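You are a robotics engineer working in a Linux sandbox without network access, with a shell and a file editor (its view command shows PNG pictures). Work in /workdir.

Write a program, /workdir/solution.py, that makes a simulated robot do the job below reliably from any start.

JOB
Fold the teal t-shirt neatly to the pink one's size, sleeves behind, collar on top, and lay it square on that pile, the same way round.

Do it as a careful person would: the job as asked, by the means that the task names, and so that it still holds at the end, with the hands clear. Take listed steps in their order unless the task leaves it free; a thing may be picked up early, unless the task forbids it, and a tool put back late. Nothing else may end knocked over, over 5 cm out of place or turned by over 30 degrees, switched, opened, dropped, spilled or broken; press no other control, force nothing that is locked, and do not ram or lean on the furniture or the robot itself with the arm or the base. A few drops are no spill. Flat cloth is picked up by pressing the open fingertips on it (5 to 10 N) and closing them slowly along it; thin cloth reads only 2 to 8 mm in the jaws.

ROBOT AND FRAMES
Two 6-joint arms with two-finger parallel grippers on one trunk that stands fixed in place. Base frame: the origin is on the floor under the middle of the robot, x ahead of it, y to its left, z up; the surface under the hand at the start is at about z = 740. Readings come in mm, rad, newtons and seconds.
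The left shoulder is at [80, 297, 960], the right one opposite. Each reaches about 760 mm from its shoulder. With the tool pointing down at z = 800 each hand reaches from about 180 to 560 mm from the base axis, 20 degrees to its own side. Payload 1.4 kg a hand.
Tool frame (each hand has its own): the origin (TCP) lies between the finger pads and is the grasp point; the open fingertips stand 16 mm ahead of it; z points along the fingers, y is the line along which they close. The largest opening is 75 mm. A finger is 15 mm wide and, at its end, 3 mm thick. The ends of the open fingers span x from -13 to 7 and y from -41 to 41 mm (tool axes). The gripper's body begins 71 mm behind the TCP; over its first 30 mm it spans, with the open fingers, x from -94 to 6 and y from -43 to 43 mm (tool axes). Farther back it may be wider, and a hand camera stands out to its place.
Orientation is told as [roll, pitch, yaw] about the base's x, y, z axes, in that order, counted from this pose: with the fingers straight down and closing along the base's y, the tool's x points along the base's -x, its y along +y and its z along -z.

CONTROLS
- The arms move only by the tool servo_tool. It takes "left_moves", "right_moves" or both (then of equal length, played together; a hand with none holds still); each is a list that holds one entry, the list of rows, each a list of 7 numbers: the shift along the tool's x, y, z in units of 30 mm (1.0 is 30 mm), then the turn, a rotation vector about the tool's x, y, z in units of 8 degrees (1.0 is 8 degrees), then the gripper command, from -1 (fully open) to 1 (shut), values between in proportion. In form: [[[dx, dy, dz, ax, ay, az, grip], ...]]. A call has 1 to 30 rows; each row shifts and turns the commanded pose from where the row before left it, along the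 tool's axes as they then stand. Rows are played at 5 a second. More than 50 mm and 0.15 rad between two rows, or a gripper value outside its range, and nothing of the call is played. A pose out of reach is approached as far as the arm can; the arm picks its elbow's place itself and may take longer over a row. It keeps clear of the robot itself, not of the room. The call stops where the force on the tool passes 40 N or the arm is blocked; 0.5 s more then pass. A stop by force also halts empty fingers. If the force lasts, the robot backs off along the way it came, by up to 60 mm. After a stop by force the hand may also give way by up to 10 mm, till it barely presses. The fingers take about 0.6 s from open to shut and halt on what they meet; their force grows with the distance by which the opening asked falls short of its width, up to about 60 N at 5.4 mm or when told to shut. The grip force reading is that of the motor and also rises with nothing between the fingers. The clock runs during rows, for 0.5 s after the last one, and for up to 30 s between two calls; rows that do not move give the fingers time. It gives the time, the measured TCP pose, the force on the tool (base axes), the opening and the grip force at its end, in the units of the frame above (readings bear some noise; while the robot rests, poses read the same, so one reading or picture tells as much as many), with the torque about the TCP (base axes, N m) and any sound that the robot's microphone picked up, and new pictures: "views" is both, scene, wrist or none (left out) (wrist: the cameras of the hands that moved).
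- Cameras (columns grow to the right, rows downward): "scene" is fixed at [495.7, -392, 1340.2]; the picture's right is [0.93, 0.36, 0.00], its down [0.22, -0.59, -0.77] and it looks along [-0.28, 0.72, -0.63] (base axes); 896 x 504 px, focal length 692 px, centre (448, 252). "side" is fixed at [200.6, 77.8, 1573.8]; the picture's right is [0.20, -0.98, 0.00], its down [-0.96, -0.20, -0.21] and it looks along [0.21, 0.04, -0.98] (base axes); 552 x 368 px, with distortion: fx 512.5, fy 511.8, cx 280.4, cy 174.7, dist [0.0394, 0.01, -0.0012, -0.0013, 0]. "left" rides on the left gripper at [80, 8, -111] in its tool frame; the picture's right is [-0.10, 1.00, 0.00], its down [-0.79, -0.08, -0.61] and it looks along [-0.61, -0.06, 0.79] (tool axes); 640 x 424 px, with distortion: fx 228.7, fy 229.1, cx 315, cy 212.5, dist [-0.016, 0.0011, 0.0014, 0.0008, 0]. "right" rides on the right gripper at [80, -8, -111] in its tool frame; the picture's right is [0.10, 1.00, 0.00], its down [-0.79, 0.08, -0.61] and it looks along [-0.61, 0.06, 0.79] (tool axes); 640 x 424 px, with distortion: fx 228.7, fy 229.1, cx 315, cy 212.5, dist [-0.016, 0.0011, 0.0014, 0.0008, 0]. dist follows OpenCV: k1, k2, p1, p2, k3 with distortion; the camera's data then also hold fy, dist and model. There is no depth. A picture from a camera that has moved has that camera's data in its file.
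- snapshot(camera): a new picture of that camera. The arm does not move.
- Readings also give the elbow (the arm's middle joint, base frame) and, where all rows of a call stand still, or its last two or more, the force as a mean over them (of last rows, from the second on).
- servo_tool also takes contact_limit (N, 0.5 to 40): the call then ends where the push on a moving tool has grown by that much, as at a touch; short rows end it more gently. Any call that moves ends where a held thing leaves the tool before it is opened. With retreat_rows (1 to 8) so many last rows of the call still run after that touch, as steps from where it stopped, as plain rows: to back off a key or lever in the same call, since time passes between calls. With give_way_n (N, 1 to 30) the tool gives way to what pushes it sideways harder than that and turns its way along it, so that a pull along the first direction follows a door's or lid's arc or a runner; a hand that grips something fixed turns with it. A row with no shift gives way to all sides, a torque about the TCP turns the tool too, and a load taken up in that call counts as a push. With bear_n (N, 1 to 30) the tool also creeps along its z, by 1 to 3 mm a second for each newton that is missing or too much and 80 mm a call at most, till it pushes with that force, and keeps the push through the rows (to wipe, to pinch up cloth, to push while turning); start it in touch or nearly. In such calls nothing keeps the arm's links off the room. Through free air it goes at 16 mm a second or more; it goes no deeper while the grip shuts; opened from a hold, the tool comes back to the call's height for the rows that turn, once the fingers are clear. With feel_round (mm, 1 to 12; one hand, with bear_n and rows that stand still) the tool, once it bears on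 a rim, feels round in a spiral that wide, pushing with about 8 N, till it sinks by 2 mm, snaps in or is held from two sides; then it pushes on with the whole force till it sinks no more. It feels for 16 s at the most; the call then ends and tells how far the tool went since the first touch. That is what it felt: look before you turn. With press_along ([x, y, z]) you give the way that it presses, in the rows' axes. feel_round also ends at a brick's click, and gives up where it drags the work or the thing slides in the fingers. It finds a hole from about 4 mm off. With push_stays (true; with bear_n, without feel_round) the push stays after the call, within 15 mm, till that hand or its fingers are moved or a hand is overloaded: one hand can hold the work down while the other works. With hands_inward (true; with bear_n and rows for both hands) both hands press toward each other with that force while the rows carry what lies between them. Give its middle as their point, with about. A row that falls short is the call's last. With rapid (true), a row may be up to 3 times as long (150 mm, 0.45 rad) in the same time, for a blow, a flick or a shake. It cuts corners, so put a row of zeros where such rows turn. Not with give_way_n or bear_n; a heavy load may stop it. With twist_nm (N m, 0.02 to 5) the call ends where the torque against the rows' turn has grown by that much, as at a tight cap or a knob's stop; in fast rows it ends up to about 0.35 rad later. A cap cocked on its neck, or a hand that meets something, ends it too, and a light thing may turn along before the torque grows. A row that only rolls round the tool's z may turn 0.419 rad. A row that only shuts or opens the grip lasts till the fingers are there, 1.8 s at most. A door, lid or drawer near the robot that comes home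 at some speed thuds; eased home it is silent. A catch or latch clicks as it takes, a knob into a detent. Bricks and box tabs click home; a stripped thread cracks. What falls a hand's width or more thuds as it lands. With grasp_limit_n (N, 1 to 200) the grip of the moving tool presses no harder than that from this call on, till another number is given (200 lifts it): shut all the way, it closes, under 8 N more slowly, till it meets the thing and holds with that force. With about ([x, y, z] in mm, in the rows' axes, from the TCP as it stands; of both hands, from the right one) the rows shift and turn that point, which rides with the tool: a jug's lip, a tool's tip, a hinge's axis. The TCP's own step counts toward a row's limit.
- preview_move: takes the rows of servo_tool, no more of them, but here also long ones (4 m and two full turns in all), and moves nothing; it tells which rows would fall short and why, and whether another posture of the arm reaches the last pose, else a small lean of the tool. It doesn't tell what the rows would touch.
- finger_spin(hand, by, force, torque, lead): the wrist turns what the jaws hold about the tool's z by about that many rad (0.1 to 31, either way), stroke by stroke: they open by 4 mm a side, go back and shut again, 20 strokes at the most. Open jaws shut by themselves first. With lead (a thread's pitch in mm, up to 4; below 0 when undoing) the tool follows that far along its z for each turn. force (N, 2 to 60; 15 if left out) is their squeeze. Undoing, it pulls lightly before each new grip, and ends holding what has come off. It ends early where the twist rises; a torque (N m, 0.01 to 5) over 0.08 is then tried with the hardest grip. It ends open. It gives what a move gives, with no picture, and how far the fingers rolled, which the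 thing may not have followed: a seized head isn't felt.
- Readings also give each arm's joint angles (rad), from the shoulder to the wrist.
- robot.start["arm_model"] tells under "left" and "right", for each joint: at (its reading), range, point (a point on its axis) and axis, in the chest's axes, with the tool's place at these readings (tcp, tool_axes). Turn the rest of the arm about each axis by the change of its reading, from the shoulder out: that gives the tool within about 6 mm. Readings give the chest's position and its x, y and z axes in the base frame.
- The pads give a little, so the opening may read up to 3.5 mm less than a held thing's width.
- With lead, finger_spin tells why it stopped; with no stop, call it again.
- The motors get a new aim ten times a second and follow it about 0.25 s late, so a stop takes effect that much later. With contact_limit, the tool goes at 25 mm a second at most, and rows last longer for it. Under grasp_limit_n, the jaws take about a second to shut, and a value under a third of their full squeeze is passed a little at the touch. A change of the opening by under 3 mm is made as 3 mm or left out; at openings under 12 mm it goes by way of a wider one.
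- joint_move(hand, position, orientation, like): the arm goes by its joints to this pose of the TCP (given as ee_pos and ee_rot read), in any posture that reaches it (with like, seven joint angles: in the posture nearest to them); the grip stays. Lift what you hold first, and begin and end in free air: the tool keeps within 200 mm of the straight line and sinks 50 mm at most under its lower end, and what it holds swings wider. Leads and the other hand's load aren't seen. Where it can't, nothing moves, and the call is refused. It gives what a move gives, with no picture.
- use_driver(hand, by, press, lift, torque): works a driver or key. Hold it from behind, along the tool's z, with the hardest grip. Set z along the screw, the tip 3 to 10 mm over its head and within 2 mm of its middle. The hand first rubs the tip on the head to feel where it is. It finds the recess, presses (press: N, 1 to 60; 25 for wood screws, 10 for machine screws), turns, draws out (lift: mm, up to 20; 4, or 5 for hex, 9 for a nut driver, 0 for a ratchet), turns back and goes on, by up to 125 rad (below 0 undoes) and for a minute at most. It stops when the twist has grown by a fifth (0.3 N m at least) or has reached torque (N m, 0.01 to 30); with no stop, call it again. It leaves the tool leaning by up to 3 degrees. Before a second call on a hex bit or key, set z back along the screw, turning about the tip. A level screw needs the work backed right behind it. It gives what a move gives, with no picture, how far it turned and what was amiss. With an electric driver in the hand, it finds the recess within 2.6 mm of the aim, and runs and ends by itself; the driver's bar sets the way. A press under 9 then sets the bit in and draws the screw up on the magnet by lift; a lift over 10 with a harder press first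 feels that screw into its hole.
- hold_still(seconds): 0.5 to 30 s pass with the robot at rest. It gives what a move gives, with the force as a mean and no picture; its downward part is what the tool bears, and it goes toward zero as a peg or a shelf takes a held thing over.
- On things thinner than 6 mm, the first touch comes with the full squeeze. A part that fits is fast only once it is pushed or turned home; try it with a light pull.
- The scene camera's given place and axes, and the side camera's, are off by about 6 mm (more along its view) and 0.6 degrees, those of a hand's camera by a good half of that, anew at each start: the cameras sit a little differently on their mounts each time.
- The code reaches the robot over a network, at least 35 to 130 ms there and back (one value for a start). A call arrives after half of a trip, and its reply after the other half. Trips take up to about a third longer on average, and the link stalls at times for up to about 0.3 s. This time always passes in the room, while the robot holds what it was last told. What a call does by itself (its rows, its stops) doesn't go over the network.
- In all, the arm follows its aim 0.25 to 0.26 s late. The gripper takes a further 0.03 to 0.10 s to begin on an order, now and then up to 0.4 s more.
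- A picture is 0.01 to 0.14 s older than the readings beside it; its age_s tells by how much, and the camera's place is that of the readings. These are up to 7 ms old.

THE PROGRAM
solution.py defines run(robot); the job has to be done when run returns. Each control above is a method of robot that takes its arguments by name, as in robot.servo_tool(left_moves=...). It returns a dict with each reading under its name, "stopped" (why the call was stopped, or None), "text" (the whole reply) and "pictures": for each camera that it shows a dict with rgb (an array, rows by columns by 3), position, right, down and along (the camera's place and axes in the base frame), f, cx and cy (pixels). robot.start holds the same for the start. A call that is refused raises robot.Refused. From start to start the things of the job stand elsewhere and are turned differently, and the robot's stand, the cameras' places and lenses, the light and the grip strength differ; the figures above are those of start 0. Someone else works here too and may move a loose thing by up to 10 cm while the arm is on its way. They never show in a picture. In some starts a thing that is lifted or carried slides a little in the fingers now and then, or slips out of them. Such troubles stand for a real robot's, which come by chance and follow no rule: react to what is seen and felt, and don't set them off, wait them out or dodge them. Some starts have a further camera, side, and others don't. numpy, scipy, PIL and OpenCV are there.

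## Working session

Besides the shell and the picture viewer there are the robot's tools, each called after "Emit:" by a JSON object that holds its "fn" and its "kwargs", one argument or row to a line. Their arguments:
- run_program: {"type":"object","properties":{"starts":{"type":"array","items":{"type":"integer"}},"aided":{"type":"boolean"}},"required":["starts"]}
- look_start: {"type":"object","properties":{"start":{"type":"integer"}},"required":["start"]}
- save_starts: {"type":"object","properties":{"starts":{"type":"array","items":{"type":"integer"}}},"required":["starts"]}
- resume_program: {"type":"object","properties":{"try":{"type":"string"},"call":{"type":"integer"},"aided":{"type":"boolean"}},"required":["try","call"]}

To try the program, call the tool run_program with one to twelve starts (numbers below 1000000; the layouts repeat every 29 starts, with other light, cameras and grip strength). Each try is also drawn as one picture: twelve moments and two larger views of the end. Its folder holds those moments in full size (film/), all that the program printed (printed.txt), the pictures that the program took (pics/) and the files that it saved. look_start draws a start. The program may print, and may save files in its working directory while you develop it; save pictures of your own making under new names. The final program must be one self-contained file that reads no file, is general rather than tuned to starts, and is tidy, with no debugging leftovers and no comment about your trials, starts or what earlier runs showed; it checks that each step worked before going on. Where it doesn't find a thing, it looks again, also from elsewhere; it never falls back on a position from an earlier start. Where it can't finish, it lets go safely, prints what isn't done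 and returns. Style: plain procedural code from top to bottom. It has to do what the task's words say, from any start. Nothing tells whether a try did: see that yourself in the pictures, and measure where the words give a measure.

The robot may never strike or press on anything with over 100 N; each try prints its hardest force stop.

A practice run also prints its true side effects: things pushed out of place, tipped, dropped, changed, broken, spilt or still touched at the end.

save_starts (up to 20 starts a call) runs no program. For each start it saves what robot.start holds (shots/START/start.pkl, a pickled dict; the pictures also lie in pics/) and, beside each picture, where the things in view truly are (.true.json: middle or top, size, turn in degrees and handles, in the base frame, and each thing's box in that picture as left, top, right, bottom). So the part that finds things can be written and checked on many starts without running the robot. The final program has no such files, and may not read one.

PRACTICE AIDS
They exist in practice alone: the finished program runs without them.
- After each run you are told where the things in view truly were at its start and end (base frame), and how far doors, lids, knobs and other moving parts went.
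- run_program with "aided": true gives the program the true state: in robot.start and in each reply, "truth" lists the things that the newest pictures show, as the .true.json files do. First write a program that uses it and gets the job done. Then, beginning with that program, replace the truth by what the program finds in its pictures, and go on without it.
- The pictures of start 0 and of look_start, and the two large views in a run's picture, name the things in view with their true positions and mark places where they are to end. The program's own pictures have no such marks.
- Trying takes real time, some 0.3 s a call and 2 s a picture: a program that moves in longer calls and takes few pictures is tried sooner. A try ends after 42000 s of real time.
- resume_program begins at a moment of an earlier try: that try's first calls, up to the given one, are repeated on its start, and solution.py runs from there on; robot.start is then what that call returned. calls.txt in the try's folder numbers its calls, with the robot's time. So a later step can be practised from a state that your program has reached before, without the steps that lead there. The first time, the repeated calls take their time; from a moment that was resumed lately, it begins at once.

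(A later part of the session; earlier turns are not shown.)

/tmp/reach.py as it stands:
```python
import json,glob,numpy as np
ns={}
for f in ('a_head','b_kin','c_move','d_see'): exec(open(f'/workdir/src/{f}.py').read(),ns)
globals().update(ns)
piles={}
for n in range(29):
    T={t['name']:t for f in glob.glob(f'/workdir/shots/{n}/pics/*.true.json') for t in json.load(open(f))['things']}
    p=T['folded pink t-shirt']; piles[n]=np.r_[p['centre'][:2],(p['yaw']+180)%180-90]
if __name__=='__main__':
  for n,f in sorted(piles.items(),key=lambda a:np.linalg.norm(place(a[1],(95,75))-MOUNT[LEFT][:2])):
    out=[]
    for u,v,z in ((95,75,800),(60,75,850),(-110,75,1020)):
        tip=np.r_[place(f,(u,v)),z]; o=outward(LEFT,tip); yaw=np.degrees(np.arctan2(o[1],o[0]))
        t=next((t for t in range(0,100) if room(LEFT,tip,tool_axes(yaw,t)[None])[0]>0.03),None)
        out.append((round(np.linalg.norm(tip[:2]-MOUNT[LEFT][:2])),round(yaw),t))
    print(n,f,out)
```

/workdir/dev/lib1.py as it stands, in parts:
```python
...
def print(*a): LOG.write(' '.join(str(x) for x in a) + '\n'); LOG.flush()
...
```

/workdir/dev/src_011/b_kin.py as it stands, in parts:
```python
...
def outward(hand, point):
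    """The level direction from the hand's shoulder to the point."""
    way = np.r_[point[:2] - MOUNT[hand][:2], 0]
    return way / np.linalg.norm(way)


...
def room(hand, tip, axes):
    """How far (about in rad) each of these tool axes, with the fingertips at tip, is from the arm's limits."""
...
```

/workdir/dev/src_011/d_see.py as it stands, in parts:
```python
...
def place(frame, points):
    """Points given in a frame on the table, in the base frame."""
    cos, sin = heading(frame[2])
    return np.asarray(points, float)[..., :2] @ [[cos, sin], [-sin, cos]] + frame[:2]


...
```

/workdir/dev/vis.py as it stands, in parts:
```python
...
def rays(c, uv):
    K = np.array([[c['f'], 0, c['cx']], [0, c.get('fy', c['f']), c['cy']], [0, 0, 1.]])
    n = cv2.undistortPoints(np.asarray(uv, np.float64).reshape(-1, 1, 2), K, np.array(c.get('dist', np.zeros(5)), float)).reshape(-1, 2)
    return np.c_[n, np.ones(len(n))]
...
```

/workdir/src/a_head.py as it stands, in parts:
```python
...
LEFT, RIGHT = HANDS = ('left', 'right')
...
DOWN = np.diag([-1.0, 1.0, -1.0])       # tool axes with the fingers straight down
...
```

View /workdir/runs/011_start12/film.png

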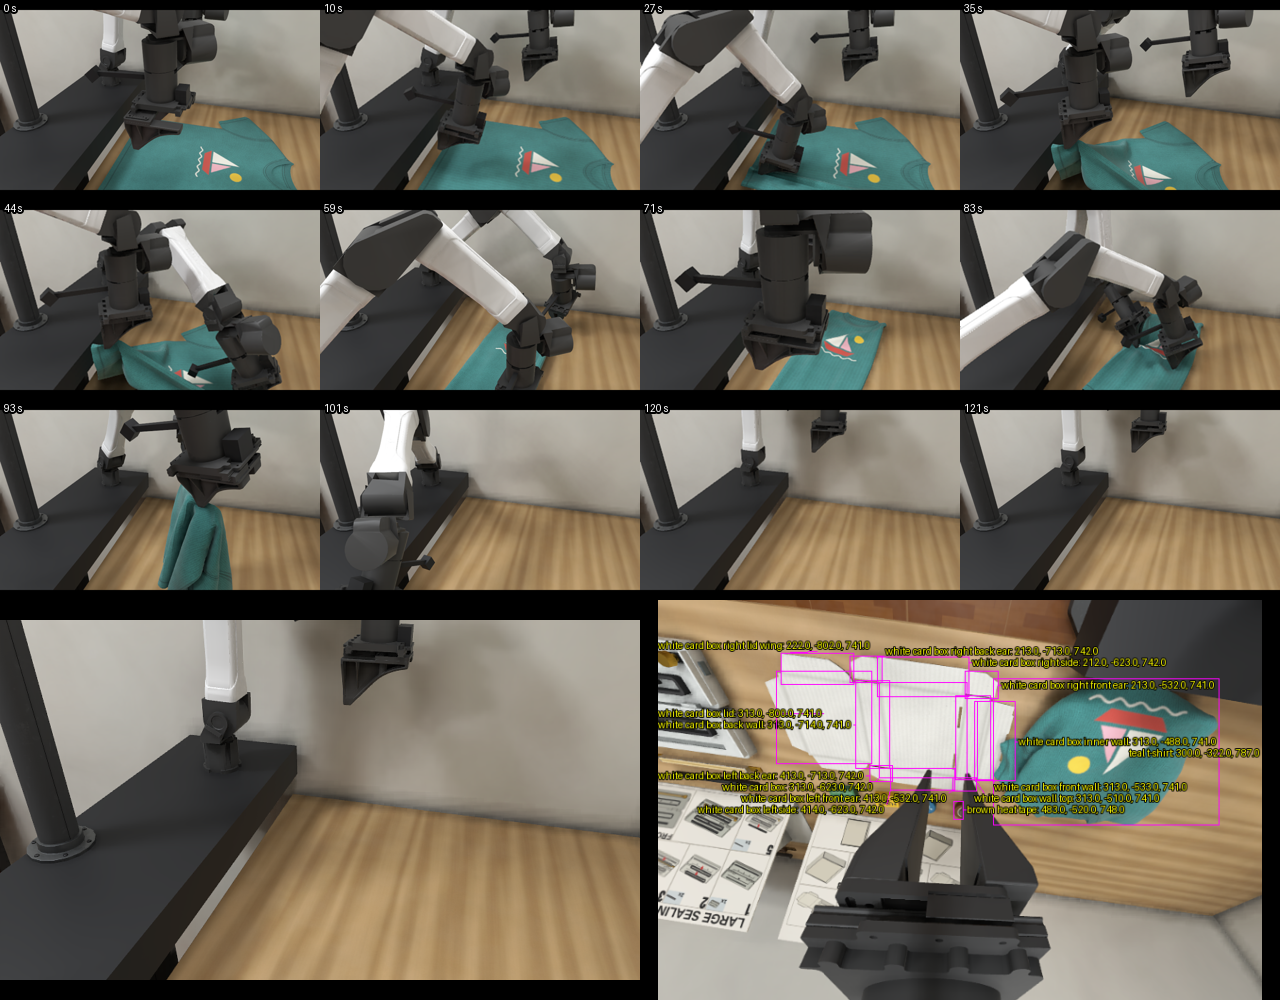

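```bash
cd /workdir; for n in 3 8 15 19 12 13 5 16 21 25 26 28; do echo "== $n $(head -1 runs/011_start$n/log.txt)"; awk '/find_strip/{f=1} f' runs/011_start$n/log.txt | grep -E 'find_strip \(|grips|set_fingers|TRUE' | cut -c1-170 | head -12; done
```

```text
== 3 VAR {'NARROWER': 16}
  = find_strip (array([388. ,  82.6,  78.7]), array([222.8, 223.2, 224.7, 224.4, 223.2, 222. , 216.9, 214.9, 208.3]))  
  grips {'left': array([329.2,  94.4, -21.3,  31. ]), 'right': array([446.9,  70.9,  20.7,  18. ])}
 50 take_middle/pinch/set_fingers t=78.0 l [334.6  90.3 764.3] [ -4. -41. -17.] F [ 0. -1.  5.] w 5.4 40.5 
 50 take_middle/pinch/set_fingers t=78.0 r [449.   72.8 755.4] [  4. -25.  20.] F [1. 1. 8.] w 3.7 36.4 
   TRUE [[297, -121, 742], [382, -142, 742], [345, 225, 758], [447, 201, 741]] [440.0, 300.0, 742.0] 768.0 wall 1966
   TRUE [[414, -45, 794], [399, -170, 816], [451, -151, 821], [434, -51, 841]] [453.0, -114.0, 804.0] 1055.0 wall 2174
   TRUE [[506, -308, 782], [493, -398, 813], [528, -413, 821], [538, -310, 819]] [531.0, -390.0, 803.0] 1053.0 wall 2306
   TRUE [[488, -274, 793], [470, -396, 783], [510, -368, 758], [497, -262, 789]] [514.0, -330.0, 762.0] 820.0 wall 2469
 58 lay_on_pile/let_go/set_fingers t=93.7 l [ 314.4 -249.   823.9] [  10.  -40. -112.] F [ 0.  1. -0.] w 21.8 0.1 
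 58 lay_on_pile/let_go/set_fingers t=93.7 r [ 287.5 -360.3  801.7] [  3.   7. -67.] F [ 1.  0. -1.] w 21.6 0.0 
   TRUE [[489, -274, 790], [471, -396, 783], [510, -367, 757], [498, -261, 787]] [513.0, -329.0, 759.0] 820.0 wall 2602
   TRUE [[489, -274, 790], [471, -396, 783], [510, -367, 757], [498, -261, 787]] [513.0, -329.0, 759.0] 820.0 wall 2603
== 8 VAR {'STRETCH': 8}
  = find_strip (array([411. , 117.6,  73.5]), array([220.3, 220.9, 220.9, 221.4, 220.7, 218.2, 216.3, 213.2, 202.5]))  
  grips {'left': array([353.5, 134.7, -26.5,  33. ]), 'right': array([468.5, 100.5,  15.5,  20. ])}
 48 take_middle/pinch/set_fingers t=74.1 l [357.8 131.6 739. ] [  1. -36. -27.] F [ 1. -0.  4.] w 5.5 55.5 
 48 take_middle/pinch/set_fingers t=74.1 r [466.1 101.4 749.8] [  4. -24.  17.] F [2. 1. 7.] w 4.6 7.9 
   TRUE [[300, -85, 742], [395, -107, 741], [395, 245, 746], [460, 206, 741]] [462.0, 328.0, 742.0] 767.0 wall 1772
   TRUE [[435, -5, 827], [455, -120, 813], [456, -77, 836], [452, -51, 902]] [478.0, -18.0, 825.0] 1067.0 wall 1945
   TRUE [[518, -278, 823], [520, -343, 820], [541, -315, 838], [540, -293, 896]] [578.0, -277.0, 825.0] 1063.0 wall 2054
   TRUE [[502, -267, 792], [488, -366, 784], [515, -333, 783], [457, -280, 801]] [528.0, -287.0, 794.0] 826.0 wall 2238
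 56 lay_on_pile/let_go/set_fingers t=89.5 l [ 314.3 -203.8  801.7] [  -0.  -31. -100.] F [-0. -0.  1.] w 21.5 0.0 
 56 lay_on_pile/let_go/set_fingers t=89.5 r [ 307.7 -349.4  795.3] [  3.  10. -59.] F [0. 1. 2.] w 22.0 0.0 
   TRUE [[502, -266, 793], [489, -367, 783], [515, -333, 782], [458, -280, 801]] [531.0, -284.0, 791.0] 827.0 wall 2384
   TRUE [[502, -266, 793], [489, -367, 783], [515, -333, 782], [458, -280, 801]] [531.0, -284.0, 791.0] 827.0 wall 2385
== 15 VAR {'GRIP': 66, 'NARROWER': 0}
  = find_strip (array([403.8, 103.1,  74.9]), array([228.6, 232.8, 234.9, 236.3, 236.3, 233.3, 230. , 225.6, 222.2]))  
  grips {'left': array([340.1, 120.3, -25.1,  34. ]), 'right': array([467.5,  85.8,  16.9,  21. ])}
 50 take_middle/pinch/set_fingers t=79.9 l [342.8 117.  753.7] [ -4. -42. -20.] F [ 1. -1.  6.] w 3.0 26.0 
 50 take_middle/pinch/set_fingers t=79.9 r [466.8  86.5 743.8] [  2. -22.  12.] F [0. 0. 7.] w 3.7 24.4 
   TRUE [[288, -97, 741], [397, -118, 741], [388, 236, 753], [464, 210, 741]] [462.0, 320.0, 742.0] 766.0 wall 2102
   TRUE [[384, 22, 800], [402, -142, 819], [430, -139, 839], [409, 5, 836]] [439.0, -121.0, 824.0] 1068.0 wall 2317
   TRUE [[465, -219, 783], [458, -378, 814], [485, -393, 830], [510, -200, 814]] [488.0, -367.0, 819.0] 1063.0 wall 2439
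   TRUE [[451, -222, 783], [443, -361, 783], [468, -383, 764], [460, -184, 757]] [476.0, -349.0, 780.0] 820.0 wall 2576
 58 lay_on_pile/let_go/set_fingers t=95.2 l [ 270.8 -225.1  802.2] [  -0.  -35. -101.] F [ 0. -2.  0.] w 21.8 0.2 
 58 lay_on_pile/let_go/set_fingers t=95.2 r [ 256.6 -362.2  800.7] [ -3.  12. -70.] F [ 1. -0.  0.] w 21.6 0.4 
   TRUE [[451, -222, 783], [444, -361, 783], [468, -382, 764], [460, -183, 755]] [477.0, -349.0, 778.0] 822.0 wall 2676
   TRUE [[451, -222, 783], [444, -361, 783], [468, -382, 764], [460, -183, 755]] [477.0, -349.0, 778.0] 822.0 wall 2677
== 19 VAR {'NARROWER': 0}
  = find_strip (array([401.5, 118.1,  74.1]), array([225.8, 227.7, 229.7, 231. , 231. , 229.7, 228.6, 226.6, 222.8]))  
  grips {'left': array([343.7, 134.5, -25.9,  32. ]), 'right': array([459.2, 101.7,  16.1,  19. ])}
 49 take_middle/pinch/set_fingers t=75.3 l [347.3 131.5 755.5] [ -3. -42. -25.] F [ 2. -0.  6.] w 3.9 20.7 
 49 take_middle/pinch/set_fingers t=75.3 r [459.   99.1 749.5] [  5. -23.  14.] F [1. 1. 7.] w 3.7 51.7 
   TRUE [[290, -78, 741], [401, -115, 742], [391, 241, 745], [466, 234, 741]] [465.0, 329.0, 742.0] 771.0 wall 1956
   TRUE [[374, 21, 781], [390, -101, 825], [426, -63, 869], [409, 24, 816]] [432.0, -85.0, 808.0] 1055.0 wall 2155
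   TRUE [[409, -217, 783], [425, -339, 827], [477, -326, 870], [499, -226, 791]] [473.0, -357.0, 807.0] 1058.0 wall 2283
   TRUE [[397, -218, 783], [372, -321, 785], [395, -281, 811], [444, -155, 742]] [452.0, -308.0, 781.0] 828.0 wall 2464
 57 lay_on_pile/let_go/set_fingers t=90.8 l [ 246.6 -211.2  811.4] [   3.  -38. -111.] F [0. 1. 1.] w 21.8 0.1 
 57 lay_on_pile/let_go/set_fingers t=90.8 r [ 225.  -327.1  800. ] [  3.  11. -68.] F [ 1.  0. -0.] w 21.4 0.0 
   TRUE [[397, -218, 783], [372, -321, 784], [398, -280, 810], [445, -155, 741]] [454.0, -308.0, 781.0] 825.0 wall 2594
   TRUE [[397, -218, 783], [372, -321, 784], [398, -280, 810], [445, -155, 741]] [454.0, -308.0, 781.0] 825.0 wall 2594
== 12 VAR {'GRIP': 60}
  = find_strip (array([406.1, 110.6,  77.1]), array([209.6, 213.5, 219.3, 223.7, 226.5, 226.1, 224.6, 222.6, 217.4]))  
  grips {'left': array([347.6, 124. , -22.9,  36. ]), 'right': array([464.6,  97.2,  19.1,  23. ])}
 53 take_middle/pinch/set_fingers t=86.8 l [352.2 124.9 749. ] [ -2. -43. -24.] F [ 2. -1.  5.] w 3.6 60.0 
 53 take_middle/pinch/set_fingers t=86.8 r [462.3  94.5 743.9] [ -0. -23.  23.] F [-1.  1.  6.] w 3.0 60.3 
   TRUE [[321, -82, 741], [403, -108, 742], [384, 236, 745], [461, 221, 741]] [458.0, 335.0, 742.0] 774.0 wall 2303
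   TRUE [[377, -30, 818], [387, -127, 830], [443, -190, 825], [400, -34, 859]] [427.0, -75.0, 813.0] 1061.0 wall 2510
   TRUE [[427, -295, 821], [388, -355, 839], [438, -424, 826], [428, -282, 859]] [436.0, -326.0, 817.0] 1070.0 wall 2605
   TRUE [[392, -285, 792], [365, -356, 783], [364, -453, 741], [363, -272, 798]] [428.0, -310.0, 783.0] 821.0 wall 2703
 61 lay_on_pile/let_go/set_fingers t=102.3 l [ 202.  -239.5  803.6] [ -3. -32. -98.] F [-0.  0.  2.] w 21.9 0.1 
 61 lay_on_pile/let_go/set_fingers t=102.3 r [ 208.  -385.3  798.9] [  0.  12. -55.] F [-0.  0.  0.] w 21.6 0.0 
   TRUE [[393, -285, 791], [366, -356, 783], [363, -454, 741], [364, -271, 798]] [429.0, -311.0, 783.0] 816.0 wall 2824
   TRUE [[393, -285, 791], [366, -356, 783], [363, -454, 741], [364, -271, 798]] [429.0, -311.0, 783.0] 816.0 wall 2825
== 13 VAR {'GRIP': 72}
  = find_strip (array([414.9, 118.7,  77. ]), array([195.9, 203.7, 209.6, 215.4, 220.8, 221.7, 218.7, 214.4, 207.6]))  
  grips {'left': array([344.8, 134.9, -23. ,  38. ]), 'right': array([485.1, 102.4,  19. ,  25. ])}
 48 take_middle/pinch/set_fingers t=72.8 l [347.5 133.  748. ] [ -4. -45. -17.] F [ 2. -1.  6.] w 4.8 33.9 
 48 take_middle/pinch/set_fingers t=72.8 r [483.3 102.2 755.6] [  1. -33.  22.] F [1. 2. 7.] w 3.6 33.8 
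   TRUE [[307, -77, 742], [427, -92, 742], [400, 252, 748], [447, 200, 741]] [458.0, 336.0, 742.0] 766.0 wall 1738
   TRUE [[434, 44, 815], [480, -145, 830], [533, -156, 836], [454, -33, 872]] [516.0, -26.0, 819.0] 1055.0 wall 1931
   TRUE [[640, -213, 793], [625, -372, 814], [673, -397, 824], [628, -274, 862]] [668.0, -265.0, 807.0] 1041.0 wall 2050
   TRUE [[613, -197, 796], [574, -387, 780], [576, -399, 741], [559, -274, 786]] [631.0, -263.0, 767.0] 820.0 wall 2210
 56 lay_on_pile/let_go/set_fingers t=88.1 l [ 396.1 -236.8  810.5] [  5. -39. -92.] F [ 0. -0. -1.] w 21.6 0.1 
 56 lay_on_pile/let_go/set_fingers t=88.1 r [ 403.1 -378.9  799.9] [  3.   7. -47.] F [ 1. -0. -0.] w 22.4 0.1 
   TRUE [[614, -196, 794], [574, -387, 779], [576, -399, 741], [559, -274, 786]] [631.0, -263.0, 766.0] 821.0 wall 2358
   TRUE [[614, -196, 794], [574, -387, 779], [576, -399, 741], [559, -274, 786]] [631.0, -263.0, 766.0] 821.0 wall 2359
== 5 VAR {'GRIP': 72, 'STRETCH': 8}
  = find_strip (array([408.1, 103.4,  76.9]), array([216.8, 219.8, 222.6, 225. , 226.5, 227. , 226.1, 224.1, 218.7]))  
  grips {'left': array([338. , 119.7, -23.1,  36. ]), 'right': array([478.3,  87.1,  18.9,  23. ])}
 48 take_middle/pinch/set_fingers t=73.6 l [340.8 118.4 752.4] [  1. -45. -29.] F [ 2. -1.  6.] w 3.8 58.0 
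 48 take_middle/pinch/set_fingers t=73.6 r [476.1  85.6 746.5] [  1. -28.  21.] F [1. 0. 7.] w 3.0 58.7 
   TRUE [[319, -96, 741], [408, -119, 741], [397, 236, 747], [448, 211, 741]] [472.0, 321.0, 742.0] 768.0 wall 1919
   TRUE [[410, -33, 819], [412, -178, 816], [433, -113, 860], [406, -73, 871]] [449.0, -114.0, 814.0] 1064.0 wall 2126
   TRUE [[446, -342, 812], [428, -436, 820], [461, -388, 860], [447, -349, 861]] [469.0, -405.0, 814.0] 1068.0 wall 2248
   TRUE [[437, -323, 787], [376, -441, 786], [395, -378, 788], [398, -331, 789]] [456.0, -380.0, 779.0] 819.0 wall 2439
 56 lay_on_pile/let_go/set_fingers t=89.3 l [ 247.3 -240.2  800.9] [   5.  -36. -115.] F [ 0. -2.  2.] w 22.0 0.0 
 56 lay_on_pile/let_go/set_fingers t=89.3 r [ 217.1 -410.3  796.9] [  1.  10. -66.] F [ 0.  0. -0.] w 22.0 0.0 
   TRUE [[438, -323, 787], [377, -442, 785], [396, -378, 787], [398, -331, 788]] [457.0, -379.0, 777.0] 822.0 wall 2566
   TRUE [[438, -323, 787], [377, -442, 785], [396, -378, 787], [398, -331, 788]] [457.0, -379.0, 777.0] 822.0 wall 2567
== 16 VAR {'GRIP': 54}
  = find_strip (array([378.8,  86.2,  79.2]), array([213.4, 212.2, 211.4, 209.8, 207.5, 205.5, 203.2, 199.6, 189.8]))  
  grips {'left': array([325.8,  96.3, -20.8,  31. ]), 'right': array([431.9,  76.1,  21.2,  18. ])}
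 53 take_middle/pinch/set_fingers t=87.2 l [330.5  91.3 753.5] [ -1. -38. -25.] F [ 0. -1.  6.] w 5.0 11.8 
 53 take_middle/pinch/set_fingers t=87.2 r [432.   76.7 747.2] [ -1. -21.  21.] F [2. 2. 8.] w 3.6 60.0 
   TRUE [[313, -116, 742], [406, -137, 742], [359, 224, 747], [430, 203, 741]] [408.0, 310.0, 742.0] 770.0 wall 2328
   TRUE [[372, -45, 805], [382, -152, 836], [409, -76, 869], [397, -82, 870]] [424.0, -72.0, 819.0] 1068.0 wall 2526
   TRUE [[425, -331, 801], [417, -386, 836], [463, -331, 865], [449, -339, 862]] [472.0, -348.0, 812.0] 1068.0 wall 2617
   TRUE [[413, -322, 797], [334, -394, 798], [389, -310, 806], [386, -318, 804]] [436.0, -313.0, 779.0] 825.0 wall 2722
 61 lay_on_pile/let_go/set_fingers t=106.4 l [ 210.  -281.3  811.9] [  -1.  -34. -103.] F [ 1. -3.  3.] w 21.6 0.3 
 61 lay_on_pile/let_go/set_fingers t=106.4 r [ 214.3 -396.2  801.7] [ -3.  10. -58.] F [-1.  1.  1.] w 22.3 0.1 
   TRUE [[415, -321, 794], [335, -393, 798], [391, -309, 804], [388, -317, 803]] [436.0, -311.0, 775.0] 823.0 wall 2996
   TRUE [[415, -321, 794], [335, -393, 798], [391, -309, 804], [388, -317, 803]] [436.0, -311.0, 775.0] 823.0 wall 2997
== 21 VAR {'GRIP': 54, 'STRETCH': 8}
  = find_strip (array([407.5,  85.3,  77.2]), array([210. , 210. , 210. , 210.6, 210. , 209.1, 207.6, 206.1, 206.7]))  
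  grips {'left': array([354.8,  97.2, -22.8,  31. ]), 'right': array([460.2,  73.4,  19.2,  18. ])}
 48 take_middle/pinch/set_fingers t=66.4 l [361.3  94.5 754. ] [  0. -41. -27.] F [ 0. -1.  7.] w 3.5 51.0 
 48 take_middle/pinch/set_fingers t=66.4 r [459.6  72.8 751.6] [  2. -25.  20.] F [2. 1. 7.] w 3.8 38.3 
   TRUE [[325, -116, 742], [394, -133, 742], [397, 217, 745], [451, 183, 741]] [450.0, 304.0, 742.0] 767.0 wall 1690
   TRUE [[403, -27, 811], [443, -115, 828], [429, -76, 876], [421, -57, 854]] [461.0, -66.0, 812.0] 1054.0 wall 1927
   TRUE [[512, -293, 791], [529, -358, 827], [517, -327, 869], [518, -308, 833]] [544.0, -336.0, 806.0] 1053.0 wall 2046
   TRUE [[510, -274, 791], [482, -374, 787], [442, -325, 802], [485, -293, 796]] [513.0, -304.0, 777.0] 822.0 wall 2222
 56 lay_on_pile/let_go/set_fingers t=81.3 l [ 288.8 -315.5  812.6] [  9. -43. -95.] F [-0.  1.  1.] w 22.0 0.0 
 56 lay_on_pile/let_go/set_fingers t=81.3 r [ 318.  -442.9  798.2] [  1.   7. -45.] F [-0.  1. -0.] w 21.7 0.0 
   TRUE [[510, -270, 790], [482, -374, 786], [443, -323, 800], [485, -289, 796]] [513.0, -301.0, 775.0] 823.0 wall 2398
   TRUE [[510, -270, 790], [482, -374, 786], [443, -323, 800], [485, -289, 796]] [513.0, -301.0, 775.0] 823.0 wall 2399
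== 25 VAR {'GRIP': 60}
  = find_strip (array([429.4,  91.1,  74.6]), array([210.2, 212.9, 214.5, 217. , 219.8, 218.4, 216.5, 214.5, 208.2]))  
  grips {'left': array([371.5, 107.1, -25.4,  34. ]), 'right': array([487.2,  75.2,  16.6,  21. ])}
 48 take_middle/pinch/set_fingers t=79.5 l [377.4 104.3 753.6] [  1. -43. -28.] F [ 1. -1.  7.] w 4.7 34.4 
 48 take_middle/pinch/set_fingers t=79.5 r [487.4  73.8 745.8] [  1. -26.  13.] F [1. 0. 7.] w 3.4 37.0 
   TRUE [[344, -106, 742], [442, -128, 741], [413, 220, 745], [470, 191, 741]] [484.0, 307.0, 742.0] 764.0 wall 2066
   TRUE [[435, -98, 815], [452, -129, 838], [454, -74, 888], [441, -110, 871]] [469.0, -120.0, 815.0] 1072.0 wall 2302
   TRUE [[519, -384, 813], [523, -404, 835], [532, -343, 879], [519, -381, 864]] [534.0, -388.0, 813.0] 1067.0 wall 2451
   TRUE [[515, -364, 787], [504, -380, 784], [503, -324, 814], [496, -360, 794]] [564.0, -359.0, 780.0] 828.0 wall 2619
 56 lay_on_pile/let_go/set_fingers t=94.9 l [ 355.2 -276.7  807.8] [  14.  -42. -116.] F [ 0. -1.  1.] w 22.6 0.7 
 56 lay_on_pile/let_go/set_fingers t=94.9 r [ 338.7 -405.9  800.4] [ -3.  10. -68.] F [0. 0. 1.] w 22.1 0.0 
   TRUE [[516, -364, 787], [505, -379, 784], [504, -324, 813], [497, -359, 793]] [565.0, -360.0, 780.0] 829.0 wall 2738
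   TRUE [[516, -364, 787], [505, -379, 784], [504, -324, 813], [497, -359, 793]] [565.0, -360.0, 780.0] 829.0 wall 2738
== 26 VAR {'GRIP': 66, 'HOVER': 160}
  = find_strip (array([403.6,  85.6,  78.1]), array([205.2, 210.6, 214.6, 217.3, 220.8, 220.8, 221.6, 220.4, 218.5]))  
  grips {'left': array([339. ,  99.2, -21.9,  31. ]), 'right': array([468.2,  72.1,  20.1,  18. ])}
 48 take_middle/pinch/set_fingers t=72.6 l [344.4  96.8 749.5] [ -3. -38. -21.] F [ 1. -1.  7.] w 4.3 14.9 
 48 take_middle/pinch/set_fingers t=72.6 r [467.6  73.4 749.2] [  1. -23.  20.] F [2. 2. 7.] w 3.5 19.8 
   TRUE [[333, -107, 742], [413, -143, 742], [365, 215, 746], [453, 213, 741]] [470.0, 302.0, 742.0] 766.0 wall 1896
   TRUE [[407, -46, 822], [444, -127, 812], [467, -117, 836], [409, -30, 848]] [466.0, -88.0, 816.0] 1055.0 wall 2080
   TRUE [[496, -297, 819], [505, -343, 814], [534, -365, 838], [501, -279, 841]] [536.0, -346.0, 817.0] 1057.0 wall 2200
   TRUE [[455, -290, 789], [463, -356, 786], [484, -359, 783], [439, -284, 796]] [489.0, -336.0, 776.0] 820.0 wall 2395
 56 lay_on_pile/let_go/set_fingers t=88.0 l [ 245.9 -311.5  805.4] [  1. -36. -85.] F [-0. -2.  2.] w 21.8 0.0 
 56 lay_on_pile/let_go/set_fingers t=88.0 r [ 280.  -443.9  801.1] [ -0.  10. -43.] F [-0.  0. -0.] w 21.4 0.1 
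   TRUE [[456, -290, 788], [464, -356, 786], [484, -359, 783], [440, -283, 795]] [489.0, -335.0, 775.0] 821.0 wall 2529
   TRUE [[456, -290, 788], [464, -356, 786], [484, -359, 783], [440, -283, 795]] [489.0, -335.0, 775.0] 821.0 wall 2530
== 28 VAR {'STRETCH': -2}
  = find_strip (array([400.3, 115.1,  73.8]), array([213.8, 217.6, 221.7, 224.7, 223.9, 222.8, 220.3, 218.4, 214.6]))  
  grips {'left': array([342.6, 131.8, -26.2,  31. ]), 'right': array([457.9,  98.4,  15.8,  18. ])}
 48 take_middle/pinch/set_fingers t=68.8 l [348.1 128.4 754.5] [ -3. -40. -25.] F [ 1. -1.  6.] w 8.4 5.3 
 48 take_middle/pinch/set_fingers t=68.8 r [456.7 100.2 756.2] [  3. -26.  18.] F [ 0. -0.  8.] w 3.2 51.2 
   TRUE [[308, -85, 741], [394, -108, 742], [396, 249, 745], [482, 217, 742]] [463.0, 332.0, 742.0] 765.0 wall 1707
   TRUE [[437, -16, 800], [413, -137, 821], [467, -126, 810], [460, -28, 856]] [483.0, -44.0, 800.0] 1052.0 wall 1883
   TRUE [[616, -311, 797], [542, -355, 813], [597, -380, 803], [616, -284, 843]] [620.0, -293.0, 789.0] 1045.0 wall 1997
   TRUE [[564, -280, 787], [508, -368, 796], [587, -354, 761], [535, -257, 807]] [594.0, -256.0, 781.0] 823.0 wall 2182
 56 lay_on_pile/let_go/set_fingers t=83.5 l [ 355.9 -227.5  810.3] [   2.  -36. -101.] F [-1.  4. -1.] w 21.8 0.2 
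 56 lay_on_pile/let_go/set_fingers t=83.5 r [ 355.2 -334.6  801.1] [  5.   7. -54.] F [1. 0. 0.] w 22.0 0.0 
   TRUE [[565, -280, 786], [510, -368, 795], [587, -353, 760], [536, -257, 806]] [595.0, -255.0, 779.0] 824.0 wall 2344
   TRUE [[565, -280, 786], [510, -368, 795], [587, -353, 760], [536, -257, 806]] [595.0, -255.0, 779.0] 824.0 wall 2344
```

```bash
cd /workdir; for d in runs/010_start{3,8,21,25,26} runs/009_start{3,8,21} runs/008_start{3,8}; do echo "== $d"; grep -A3 'lay_strip/let_go/shift' $d/log.txt | grep TRUE | head -1; done; grep -h -B1 TRUE runs/011_start25/log.txt | head -30; ls runs/011_start25/pics/*.png | xargs -n1 basename | tr '\n' ' '; cat dev/mid.py
```

```text
== runs/010_start3
== runs/010_start8
== runs/010_start21
== runs/010_start25
== runs/010_start26
== runs/009_start3
== runs/009_start8
== runs/009_start21
== runs/008_start3
== runs/008_start8
 29 take_shoulder/pinch/set_finger t=40.3 l [576.2 -48.6 753.8] [ -3. -42.  -3.] F [ 2. -1.  7.] w 4.4 37.6 
   TRUE [[173, 18, 677], [222, -113, 853], [522, -195, 742], [438, 287, 742]] [597.0, 42.0, 742.0] 927.0 wall 1177
--
 31 lay_strip                  t=47.2 r [ 410.2 -114.9 1135.2] [-24. -21.  77.] F [-3. -2. -5.] w 3.1 22.8 
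   TRUE [[405, -158, 875], [443, -119, 1094], [539, 197, 973], [462, 219, 769]] [539.0, 301.0, 1035.0] 1160.0 wall 1436
--
 32 lay_strip                  t=53.6 r [ 451.9 -132.1  756.6] [-1.  3. 73.] F [-2. -1.  1.] w 3.1 23.1 
   TRUE [[337, -117, 742], [432, -143, 741], [417, 243, 747], [471, 209, 741]] [496.0, 327.0, 742.0] 774.0 wall 1625
--
 48 take_middle/pinch/set_fingers t=79.5 r [487.4  73.8 745.8] [  1. -26.  13.] F [1. 0. 7.] w 3.4 37.0 
   TRUE [[344, -106, 742], [442, -128, 741], [413, 220, 745], [470, 191, 741]] [484.0, 307.0, 742.0] 764.0 wall 2066
--
 50 lay_on_pile                t=85.5 r [ 477.1 -150.1 1050.4] [ 17.  -8. -46.] F [3. 2. 1.] w 3.4 35.8 
   TRUE [[435, -98, 815], [452, -129, 838], [454, -74, 888], [441, -110, 871]] [469.0, -120.0, 815.0] 1072.0 wall 2302
--
 52 lay_on_pile                t=89.2 r [ 537.  -409.1 1046.1] [ 24.  -8. -66.] F [-5.  5. -6.] w 3.1 36.2 
   TRUE [[519, -384, 813], [523, -404, 835], [532, -343, 879], [519, -381, 864]] [534.0, -388.0, 813.0] 1067.0 wall 2451
--
 54 lay_on_pile                t=93.6 r [ 342.8 -398.   801.2] [ -1.  11. -68.] F [3. 2. 0.] w 3.1 35.7 
   TRUE [[515, -364, 787], [504, -380, 784], [503, -324, 814], [496, -360, 794]] [564.0, -359.0, 780.0] 828.0 wall 2619
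--
 65                            t=113.0 l [303.8 297.9 995.1] [-1. -1. -4.] F [ 2. -1.  0.] w 22.6 0.1 
   TRUE [[516, -364, 787], [505, -379, 784], [504, -324, 813], [497, -359, 793]] [565.0, -360.0, 780.0] 829.0 wall 2738
   TRUE [[516, -364, 787], [505, -379, 784], [504, -324, 813], [497, -359, 793]] [565.0, -360.0, 780.0] 829.0 wall 2738
000_left.png 000_right.png 000_scene.png 000_side.png 002_left.png 003_right.png 004_side.png 005_scene.png 007_right.png 009_right.png 011_right.png 013_scene.png 015_scene.png 025_left.png 026_scene.png 028_scene.png 033_left.png 033_scene.png 035_left.png 035_right.png 035_scene.png 036_left.png 036_right.png 036_scene.png 043_right.png 046_left.png 049_scene.png 051_scene.png 056_left.png 056_right.png 056_scene.png 058_left.png 058_right.png 058_scene.png 059_side.png 060_left.png 060_right.png 060_scene.png 061_side.png 062_left.png 062_right.png 062_scene.png 063_side.png 069_right.png 071_right.png 074_left.png 077_scene.png 078_side.png """strip and hanging views of a batch"""
import sys; sys.path.insert(0,'/workdir/dev')
from fin import *
ds=sorted(glob.glob(f'/workdir/runs/{sys.argv[1]}_start*'),key=lambda d:int(d.split('start')[-1]))
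strips=[];hang=[]
for d in ds:
    L=[l for l in open(d+'/log.txt') if '= find_strip' in l]
    if not L: continue
    f=np.array(re.search(r'array\(\[(.*?)\]',L[-1]).group(1).split(','),float)
    calls=open(d+'/calls.txt').read().split('\n')
    lefts=sorted(glob.glob(d+'/pics/*_left.png')); 
    # the left picture nearest the overview pose after the strip was laid
    cand=[p for p in lefts if abs(load(p)['position'][2]-1127)<40 and int(p.split('/')[-1][:3])>30 and not glob.glob(p[:-8]+'right.png')]
    c=corrected(cand[0]); a=np.radians(f[2]); s=1.0; U,V=np.meshgrid(np.arange(290,-290,-s),np.arange(155,-155,-s),indexing='ij')
    X=f[0]+U*np.cos(a)-V*np.sin(a); Y=f[1]+U*np.sin(a)+V*np.cos(a)
    uv=project(c,np.stack([X,Y,np.full_like(X,748)],-1)).astype(np.float32)
    im=np.ascontiguousarray(cv2.remap(c['rgb'],uv[...,0],uv[...,1],cv2.INTER_CUBIC)[:,:,::-1]); cv2.rectangle(im,(155-107,290-252),(155+107,290+250),(255,255,255),1)
    cv2.putText(im,d.split('/')[-1],(4,14),0,0.5,(0,255,255),1); strips.append(im)
grid(strips,6,'/tmp/strips.png')
```

```bash
cd /workdir; python3 - <<'E'
import cv2,numpy as np
d='runs/011_start25/pics/'
def g(n,box,s): 
    im=cv2.imread(d+n)[box]; return cv2.resize(im,(s[0],s[1]),interpolation=cv2.INTER_CUBIC)
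a=np.hstack([g('036_right.png',np.s_[0:424,0:640],(800,530)),g('036_left.png',np.s_[0:424,0:640],(800,530))])
b=np.hstack([g('056_scene.png',np.s_[150:504,200:735],(800,530)),g('058_scene.png',np.s_[150:504,200:735],(800,530))])
cv2.imwrite('/tmp/a.png',np.vstack([a,b]))
E
```

```text
(no output)
```

View /tmp/a.png

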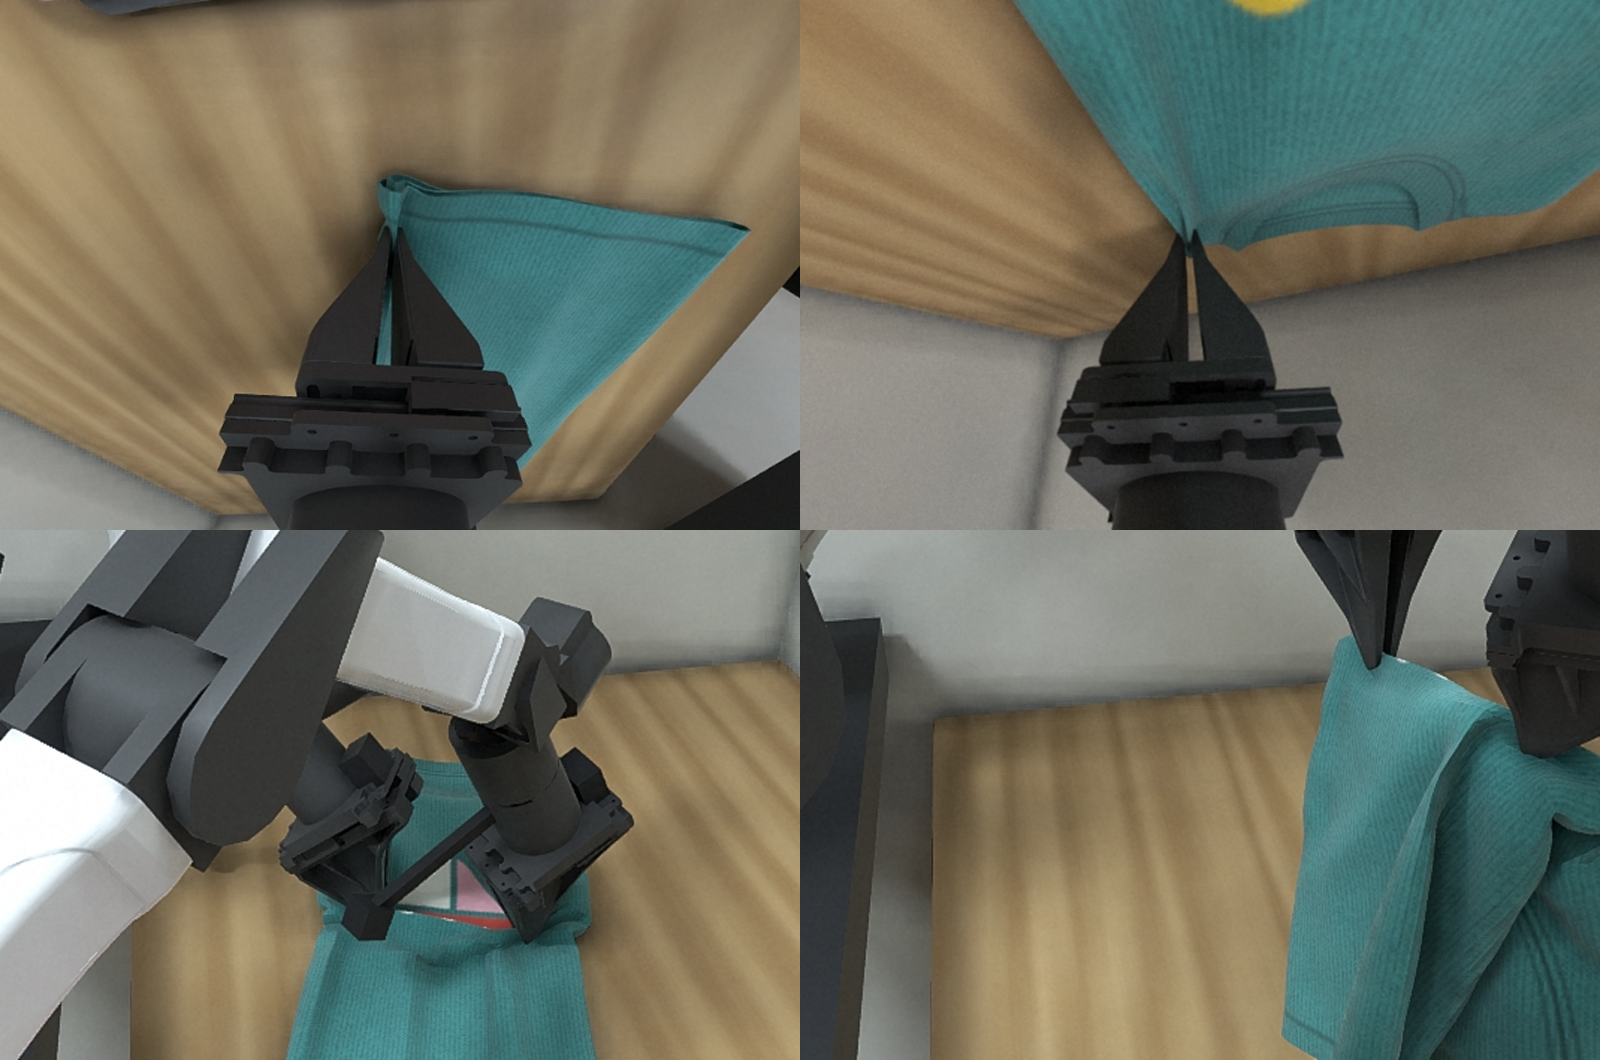

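```bash
cd /workdir; cat dev/base.py | head -30; cat dev/coll.py | head -60; cat > /tmp/hk.py <<'E'
import sys; sys.path.insert(0,'/tmp')
from reach import *
k={}
for f in ('base','kin','clear'): exec(open(f'/workdir/dev/{f}.py').read(),k)
def ax(yaw,tilt,roll): return Rot.from_euler('ZXY',[yaw,-roll,-tilt],degrees=True).as_matrix()@DOWN
def far_reach(f,u,v,z,yaw,tilt):
    while True:
        tip=np.r_[place(f,(u,v)),z]
        rolls=np.arange(25,100,2.0); A=np.array([ax(yaw,tilt,r) for r in rolls]); ok=room(LEFT,tip,A)>0.03
        if ok.any(): return v,rolls[ok.argmax()]
        v+=3
        if v>200: return None,None
if __name__=='__main__':
  for n,f in sorted(piles.items(),key=lambda a:a[1][0]):
    o=outward(LEFT,np.r_[place(f,(-97,-102)),0]); od=np.degrees(np.arctan2(o[1],o[0]))
    out=[]
    for tw,ti in ((0,15),(-15,15),(-30,15)):
        out.append([far_reach(f,-97,v,781+h,f[2]+tw,ti) for v,h in ((60,400),(-125,213),(95,22))])
    print(n,f,round(od),out)
E
python3 /tmp/hk.py | sed 's/np.float64//g'
```

```text
import time, pickle
import numpy as np, cv2
from scipy.spatial.transform import Rotation as Rot, Slerp
np.set_printoptions(precision=1, suppress=True, linewidth=200)
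R0 = np.diag([-1.0, 1.0, -1.0])
HANDS = ('left', 'right')
def pose(r, h):
    return np.array(r[h + '_ee_pos'], float), Rot.from_euler('xyz', r[h + '_ee_rot']).as_matrix() @ R0
def ori(yaw=0, tilt=0, roll=0):
    """yaw about z; tilt>0 points the fingers away (along the yaw direction)"""
    return Rot.from_euler('ZYX', [yaw, -tilt, roll], degrees=True).as_matrix() @ R0
def grip(w): return float(np.clip(1 - 2 * w / 75.0, -1, 1))
def rows_for(p0, Ra, path):
    rows = []
    for p, R, w in path:
        rows.append([*(Ra.T @ (p - p0) / 30.0), *(Rot.from_matrix(Ra.T @ R).as_rotvec() / np.radians(8)), grip(w)])
        p0, Ra = p, R
    return [[float(v) for v in r] for r in rows]
def line(p0, Ra, p1, Rb, w, n):
    rv = Rot.from_matrix(Ra.T @ Rb).as_rotvec()
    return [(p0 + (p1 - p0) * t, Ra @ Rot.from_rotvec(rv * t).as_matrix(), w) for t in np.arange(1, n + 1) / n]
def show(tag, r, hands=HANDS):
    for h in hands:
        print('%-10s t=%.1f %s' % (tag, r['clock'], h[0]), np.array(r[h + '_ee_pos']), np.degrees(r[h + '_ee_rot']), 'F', np.array(r[h + '_ft_force']), 'w', r[h + '_grip_width'], 'gf', r[h + '_grasp_force'], r['stopped'] or '')
import pickle, re, numpy as np
exec(open('/workdir/dev/base.py').read()); exec(open('/workdir/dev/kin.py').read())
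D=[]
for s in (0,19,21,26): D+=pickle.load(open(f'/workdir/runs/007_start{s}/probe.pkl','rb'))
def skeleton(h,p,R):
    q=ik(h,p,R)
    if q is None: return None
    e=np.array([np.cos(q[0]),np.sin(q[0]),0]); up=np.array([0,0,1.]); d=lambda a: e*np.sin(a)+up*np.cos(a)
    S=np.array([60,300*SIDE[h],960.])+20*e; E=S+264*d(q[1]); W=E+252.3*d(q[1]+q[2]-0.24); pitch=q[1]+q[2]+q[3]
    V=W+74*d(pitch); b=d(pitch-np.pi/2)
    return dict(S=S,E=E,E2=E+60*d(q[1]+q[2]-np.pi/2),W=W,V=V,b=b,p=p,R=R)
if __name__=='__main__':
    n=0
    for h0,k,t in D:
        if 'other arm' in t and len(k)==2 and n<6: n+=1; print(t[:600]); print({h:(v[0].round(),) for h,v in k.items()})
    n=0
    for h0,k,t in D:
        if 'body' in t and len(k)==1 and n<3: n+=1; print(t[:600]); print({h:(v[0].round(),) for h,v in k.items()})
12 [ 310. -289.    0.] -78 [[(60, (51.0)), (-125, (61.0)), (None, None)], [(60, (55.0)), (-125, (67.0)), (95, (25.0))], [(60, (63.0)), (-125, (85.0)), (95, (25.0))]]
16 [ 312. -311.    0.] -78 [[(60, (55.0)), (-125, (69.0)), (None, None)], [(60, (59.0)), (-125, (77.0)), (95, (25.0))], [(60, (67.0)), (-104, (87.0)), (95, (25.0))]]
1 [ 324. -346.    0.] -77 [[(60, (61.0)), (-122, (89.0)), (95, (25.0))], [(60, (65.0)), (-101, (89.0)), (95, (25.0))], [(60, (73.0)), (-65, (91.0)), (95, (25.0))]]
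0 [ 334. -323.    0.] -76 [[(60, (57.0)), (-125, (77.0)), (95, (25.0))], [(60, (63.0)), (-119, (87.0)), (95, (25.0))], [(60, (71.0)), (-83, (91.0)), (95, (25.0))]]
24 [ 334. -294.   -5.] -76 [[(60, (53.0)), (-125, (63.0)), (95, (25.0))], [(60, (59.0)), (-125, (73.0)), (95, (25.0))], [(60, (69.0)), (-110, (91.0)), (95, (25.0))]]
19 [ 335. -276.  -10.] -76 [[(60, (53.0)), (-125, (57.0)), (95, (25.0))], [(60, (59.0)), (-125, (65.0)), (95, (25.0))], [(60, (71.0)), (-125, (87.0)), (95, (25.0))]]
22 [ 335. -330.    9.] -75 [[(60, (59.0)), (-122, (93.0)), (None, None)], [(60, (61.0)), (-107, (87.0)), (95, (25.0))], [(60, (69.0)), (-80, (91.0)), (95, (25.0))]]
5 [ 339. -323.  -10.] -77 [[(60, (59.0)), (-125, (71.0)), (95, (25.0))], [(60, (67.0)), (-122, (89.0)), (95, (25.0))], [(60, (79.0)), (-71, (89.0)), (95, (25.0))]]
2 [ 348. -340.    4.] -75 [[(60, (61.0)), (-116, (91.0)), (95, (25.0))], [(60, (65.0)), (-95, (87.0)), (95, (25.0))], [(60, (73.0)), (-62, (91.0)), (95, (25.0))]]
15 [ 359. -287.   -7.] -74 [[(60, (55.0)), (-125, (63.0)), (95, (25.0))], [(60, (63.0)), (-125, (73.0)), (95, (25.0))], [(60, (73.0)), (-101, (89.0)), (95, (25.0))]]
6 [ 360. -296.  -10.] -75 [[(60, (57.0)), (-125, (65.0)), (95, (25.0))], [(60, (65.0)), (-125, (77.0)), (95, (25.0))], [(60, (79.0)), (-89, (91.0)), (95, (25.0))]]
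26 [ 360. -336.   14.] -73 [[(60, (63.0)), (-98, (87.0)), (95, (25.0))], [(60, (65.0)), (-89, (89.0)), (95, (25.0))], [(60, (71.0)), (-65, (93.0)), (95, (25.0))]]
14 [ 374. -306.    9.] -72 [[(60, (59.0)), (-125, (81.0)), (95, (25.0))], [(60, (61.0)), (-116, (91.0)), (95, (25.0))], [(60, (69.0)), (-83, (89.0)), (95, (25.0))]]
11 [ 379. -293.    2.] -72 [[(60, (57.0)), (-125, (71.0)), (95, (25.0))], [(60, (61.0)), (-125, (85.0)), (95, (25.0))], [(60, (71.0)), (-89, (89.0)), (95, (25.0))]]
3 [ 388. -301.  -10.] -73 [[(60, (61.0)), (-125, (71.0)), (95, (25.0))], [(60, (71.0)), (-119, (87.0)), (95, (25.0))], [(60, (83.0)), (-62, (89.0)), (95, (25.0))]]
18 [ 388. -283.    5.] -71 [[(60, (55.0)), (-125, (71.0)), (95, (25.0))], [(60, (61.0)), (-125, (81.0)), (95, (25.0))], [(60, (69.0)), (-95, (89.0)), (95, (25.0))]]
4 [ 391. -301.   -7.] -72 [[(60, (61.0)), (-125, (71.0)), (95, (25.0))], [(60, (69.0)), (-119, (91.0)), (95, (25.0))], [(60, (81.0)), (-65, (89.0)), (95, (25.0))]]
7 [ 391. -349.    1.] -73 [[(60, (67.0)), (-95, (89.0)), (95, (25.0))], [(60, (73.0)), (-68, (89.0)), (95, (25.0))], [(60, (83.0)), (-26, (89.0)), (95, (25.0))]]
9 [ 391. -296.  -12.] -72 [[(60, (61.0)), (-125, (69.0)), (95, (25.0))], [(60, (71.0)), (-125, (91.0)), (95, (25.0))], [(60, (85.0)), (-62, (89.0)), (95, (25.0))]]
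21 [ 396. -340.   12.] -71 [[(60, (65.0)), (-86, (87.0)), (95, (25.0))], [(60, (69.0)), (-71, (87.0)), (95, (25.0))], [(60, (77.0)), (-41, (89.0)), (95, (25.0))]]
8 [ 404. -269.   -2.] -70 [[(60, (55.0)), (-125, (65.0)), (95, (25.0))], [(60, (63.0)), (-125, (77.0)), (95, (25.0))], [(60, (75.0)), (-95, (91.0)), (95, (25.0))]]
10 [ 405. -330.    8.] -71 [[(60, (65.0)), (-98, (87.0)), (95, (25.0))], [(60, (69.0)), (-80, (93.0)), (95, (25.0))], [(60, (77.0)), (-44, (91.0)), (95, (25.0))]]
23 [ 420. -300.    3.] -69 [[(60, (61.0)), (-125, (85.0)), (95, (25.0))], [(60, (67.0)), (-101, (89.0)), (95, (25.0))], [(60, (77.0)), (-56, (87.0)), (95, (25.0))]]
17 [ 433. -314.  -11.] -70 [[(60, (69.0)), (-122, (89.0)), (95, (25.0))], [(60, (81.0)), (-74, (91.0)), (95, (25.0))], [(60, (95.0)), (-5, (91.0)), (95, (33.0))]]
20 [ 441. -340.    4.] -69 [[(60, (69.0)), (-77, (87.0)), (95, (25.0))], [(60, (77.0)), (-50, (89.0)), (95, (25.0))], [(60, (89.0)), (-5, (89.0)), (95, (31.0))]]
25 [ 442. -330.   -7.] -69 [[(60, (71.0)), (-98, (93.0)), (95, (25.0))], [(60, (81.0)), (-53, (91.0)), (95, (25.0))], [(60, (99.0)), (10, (91.0)), (95, (39.0))]]
28 [ 460. -272.   -1.] -66 [[(60, (63.0)), (-125, (77.0)), (95, (25.0))], [(60, (71.0)), (-104, (91.0)), (95, (25.0))], [(60, (83.0)), (-50, (91.0)), (95, (25.0))]]
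27 [ 463. -305.    1.] -67 [[(60, (67.0)), (-104, (89.0)), (95, (25.0))], [(60, (75.0)), (-68, (89.0)), (95, (25.0))], [(60, (89.0)), (-17, (89.0)), (95, (25.0))]]
13 [ 500. -288.    6.] -63 [[(60, (69.0)), (-92, (87.0)), (95, (25.0))], [(60, (75.0)), (-62, (93.0)), (95, (25.0))], [(60, (89.0)), (-11, (89.0)), (95, (29.0))]]
```

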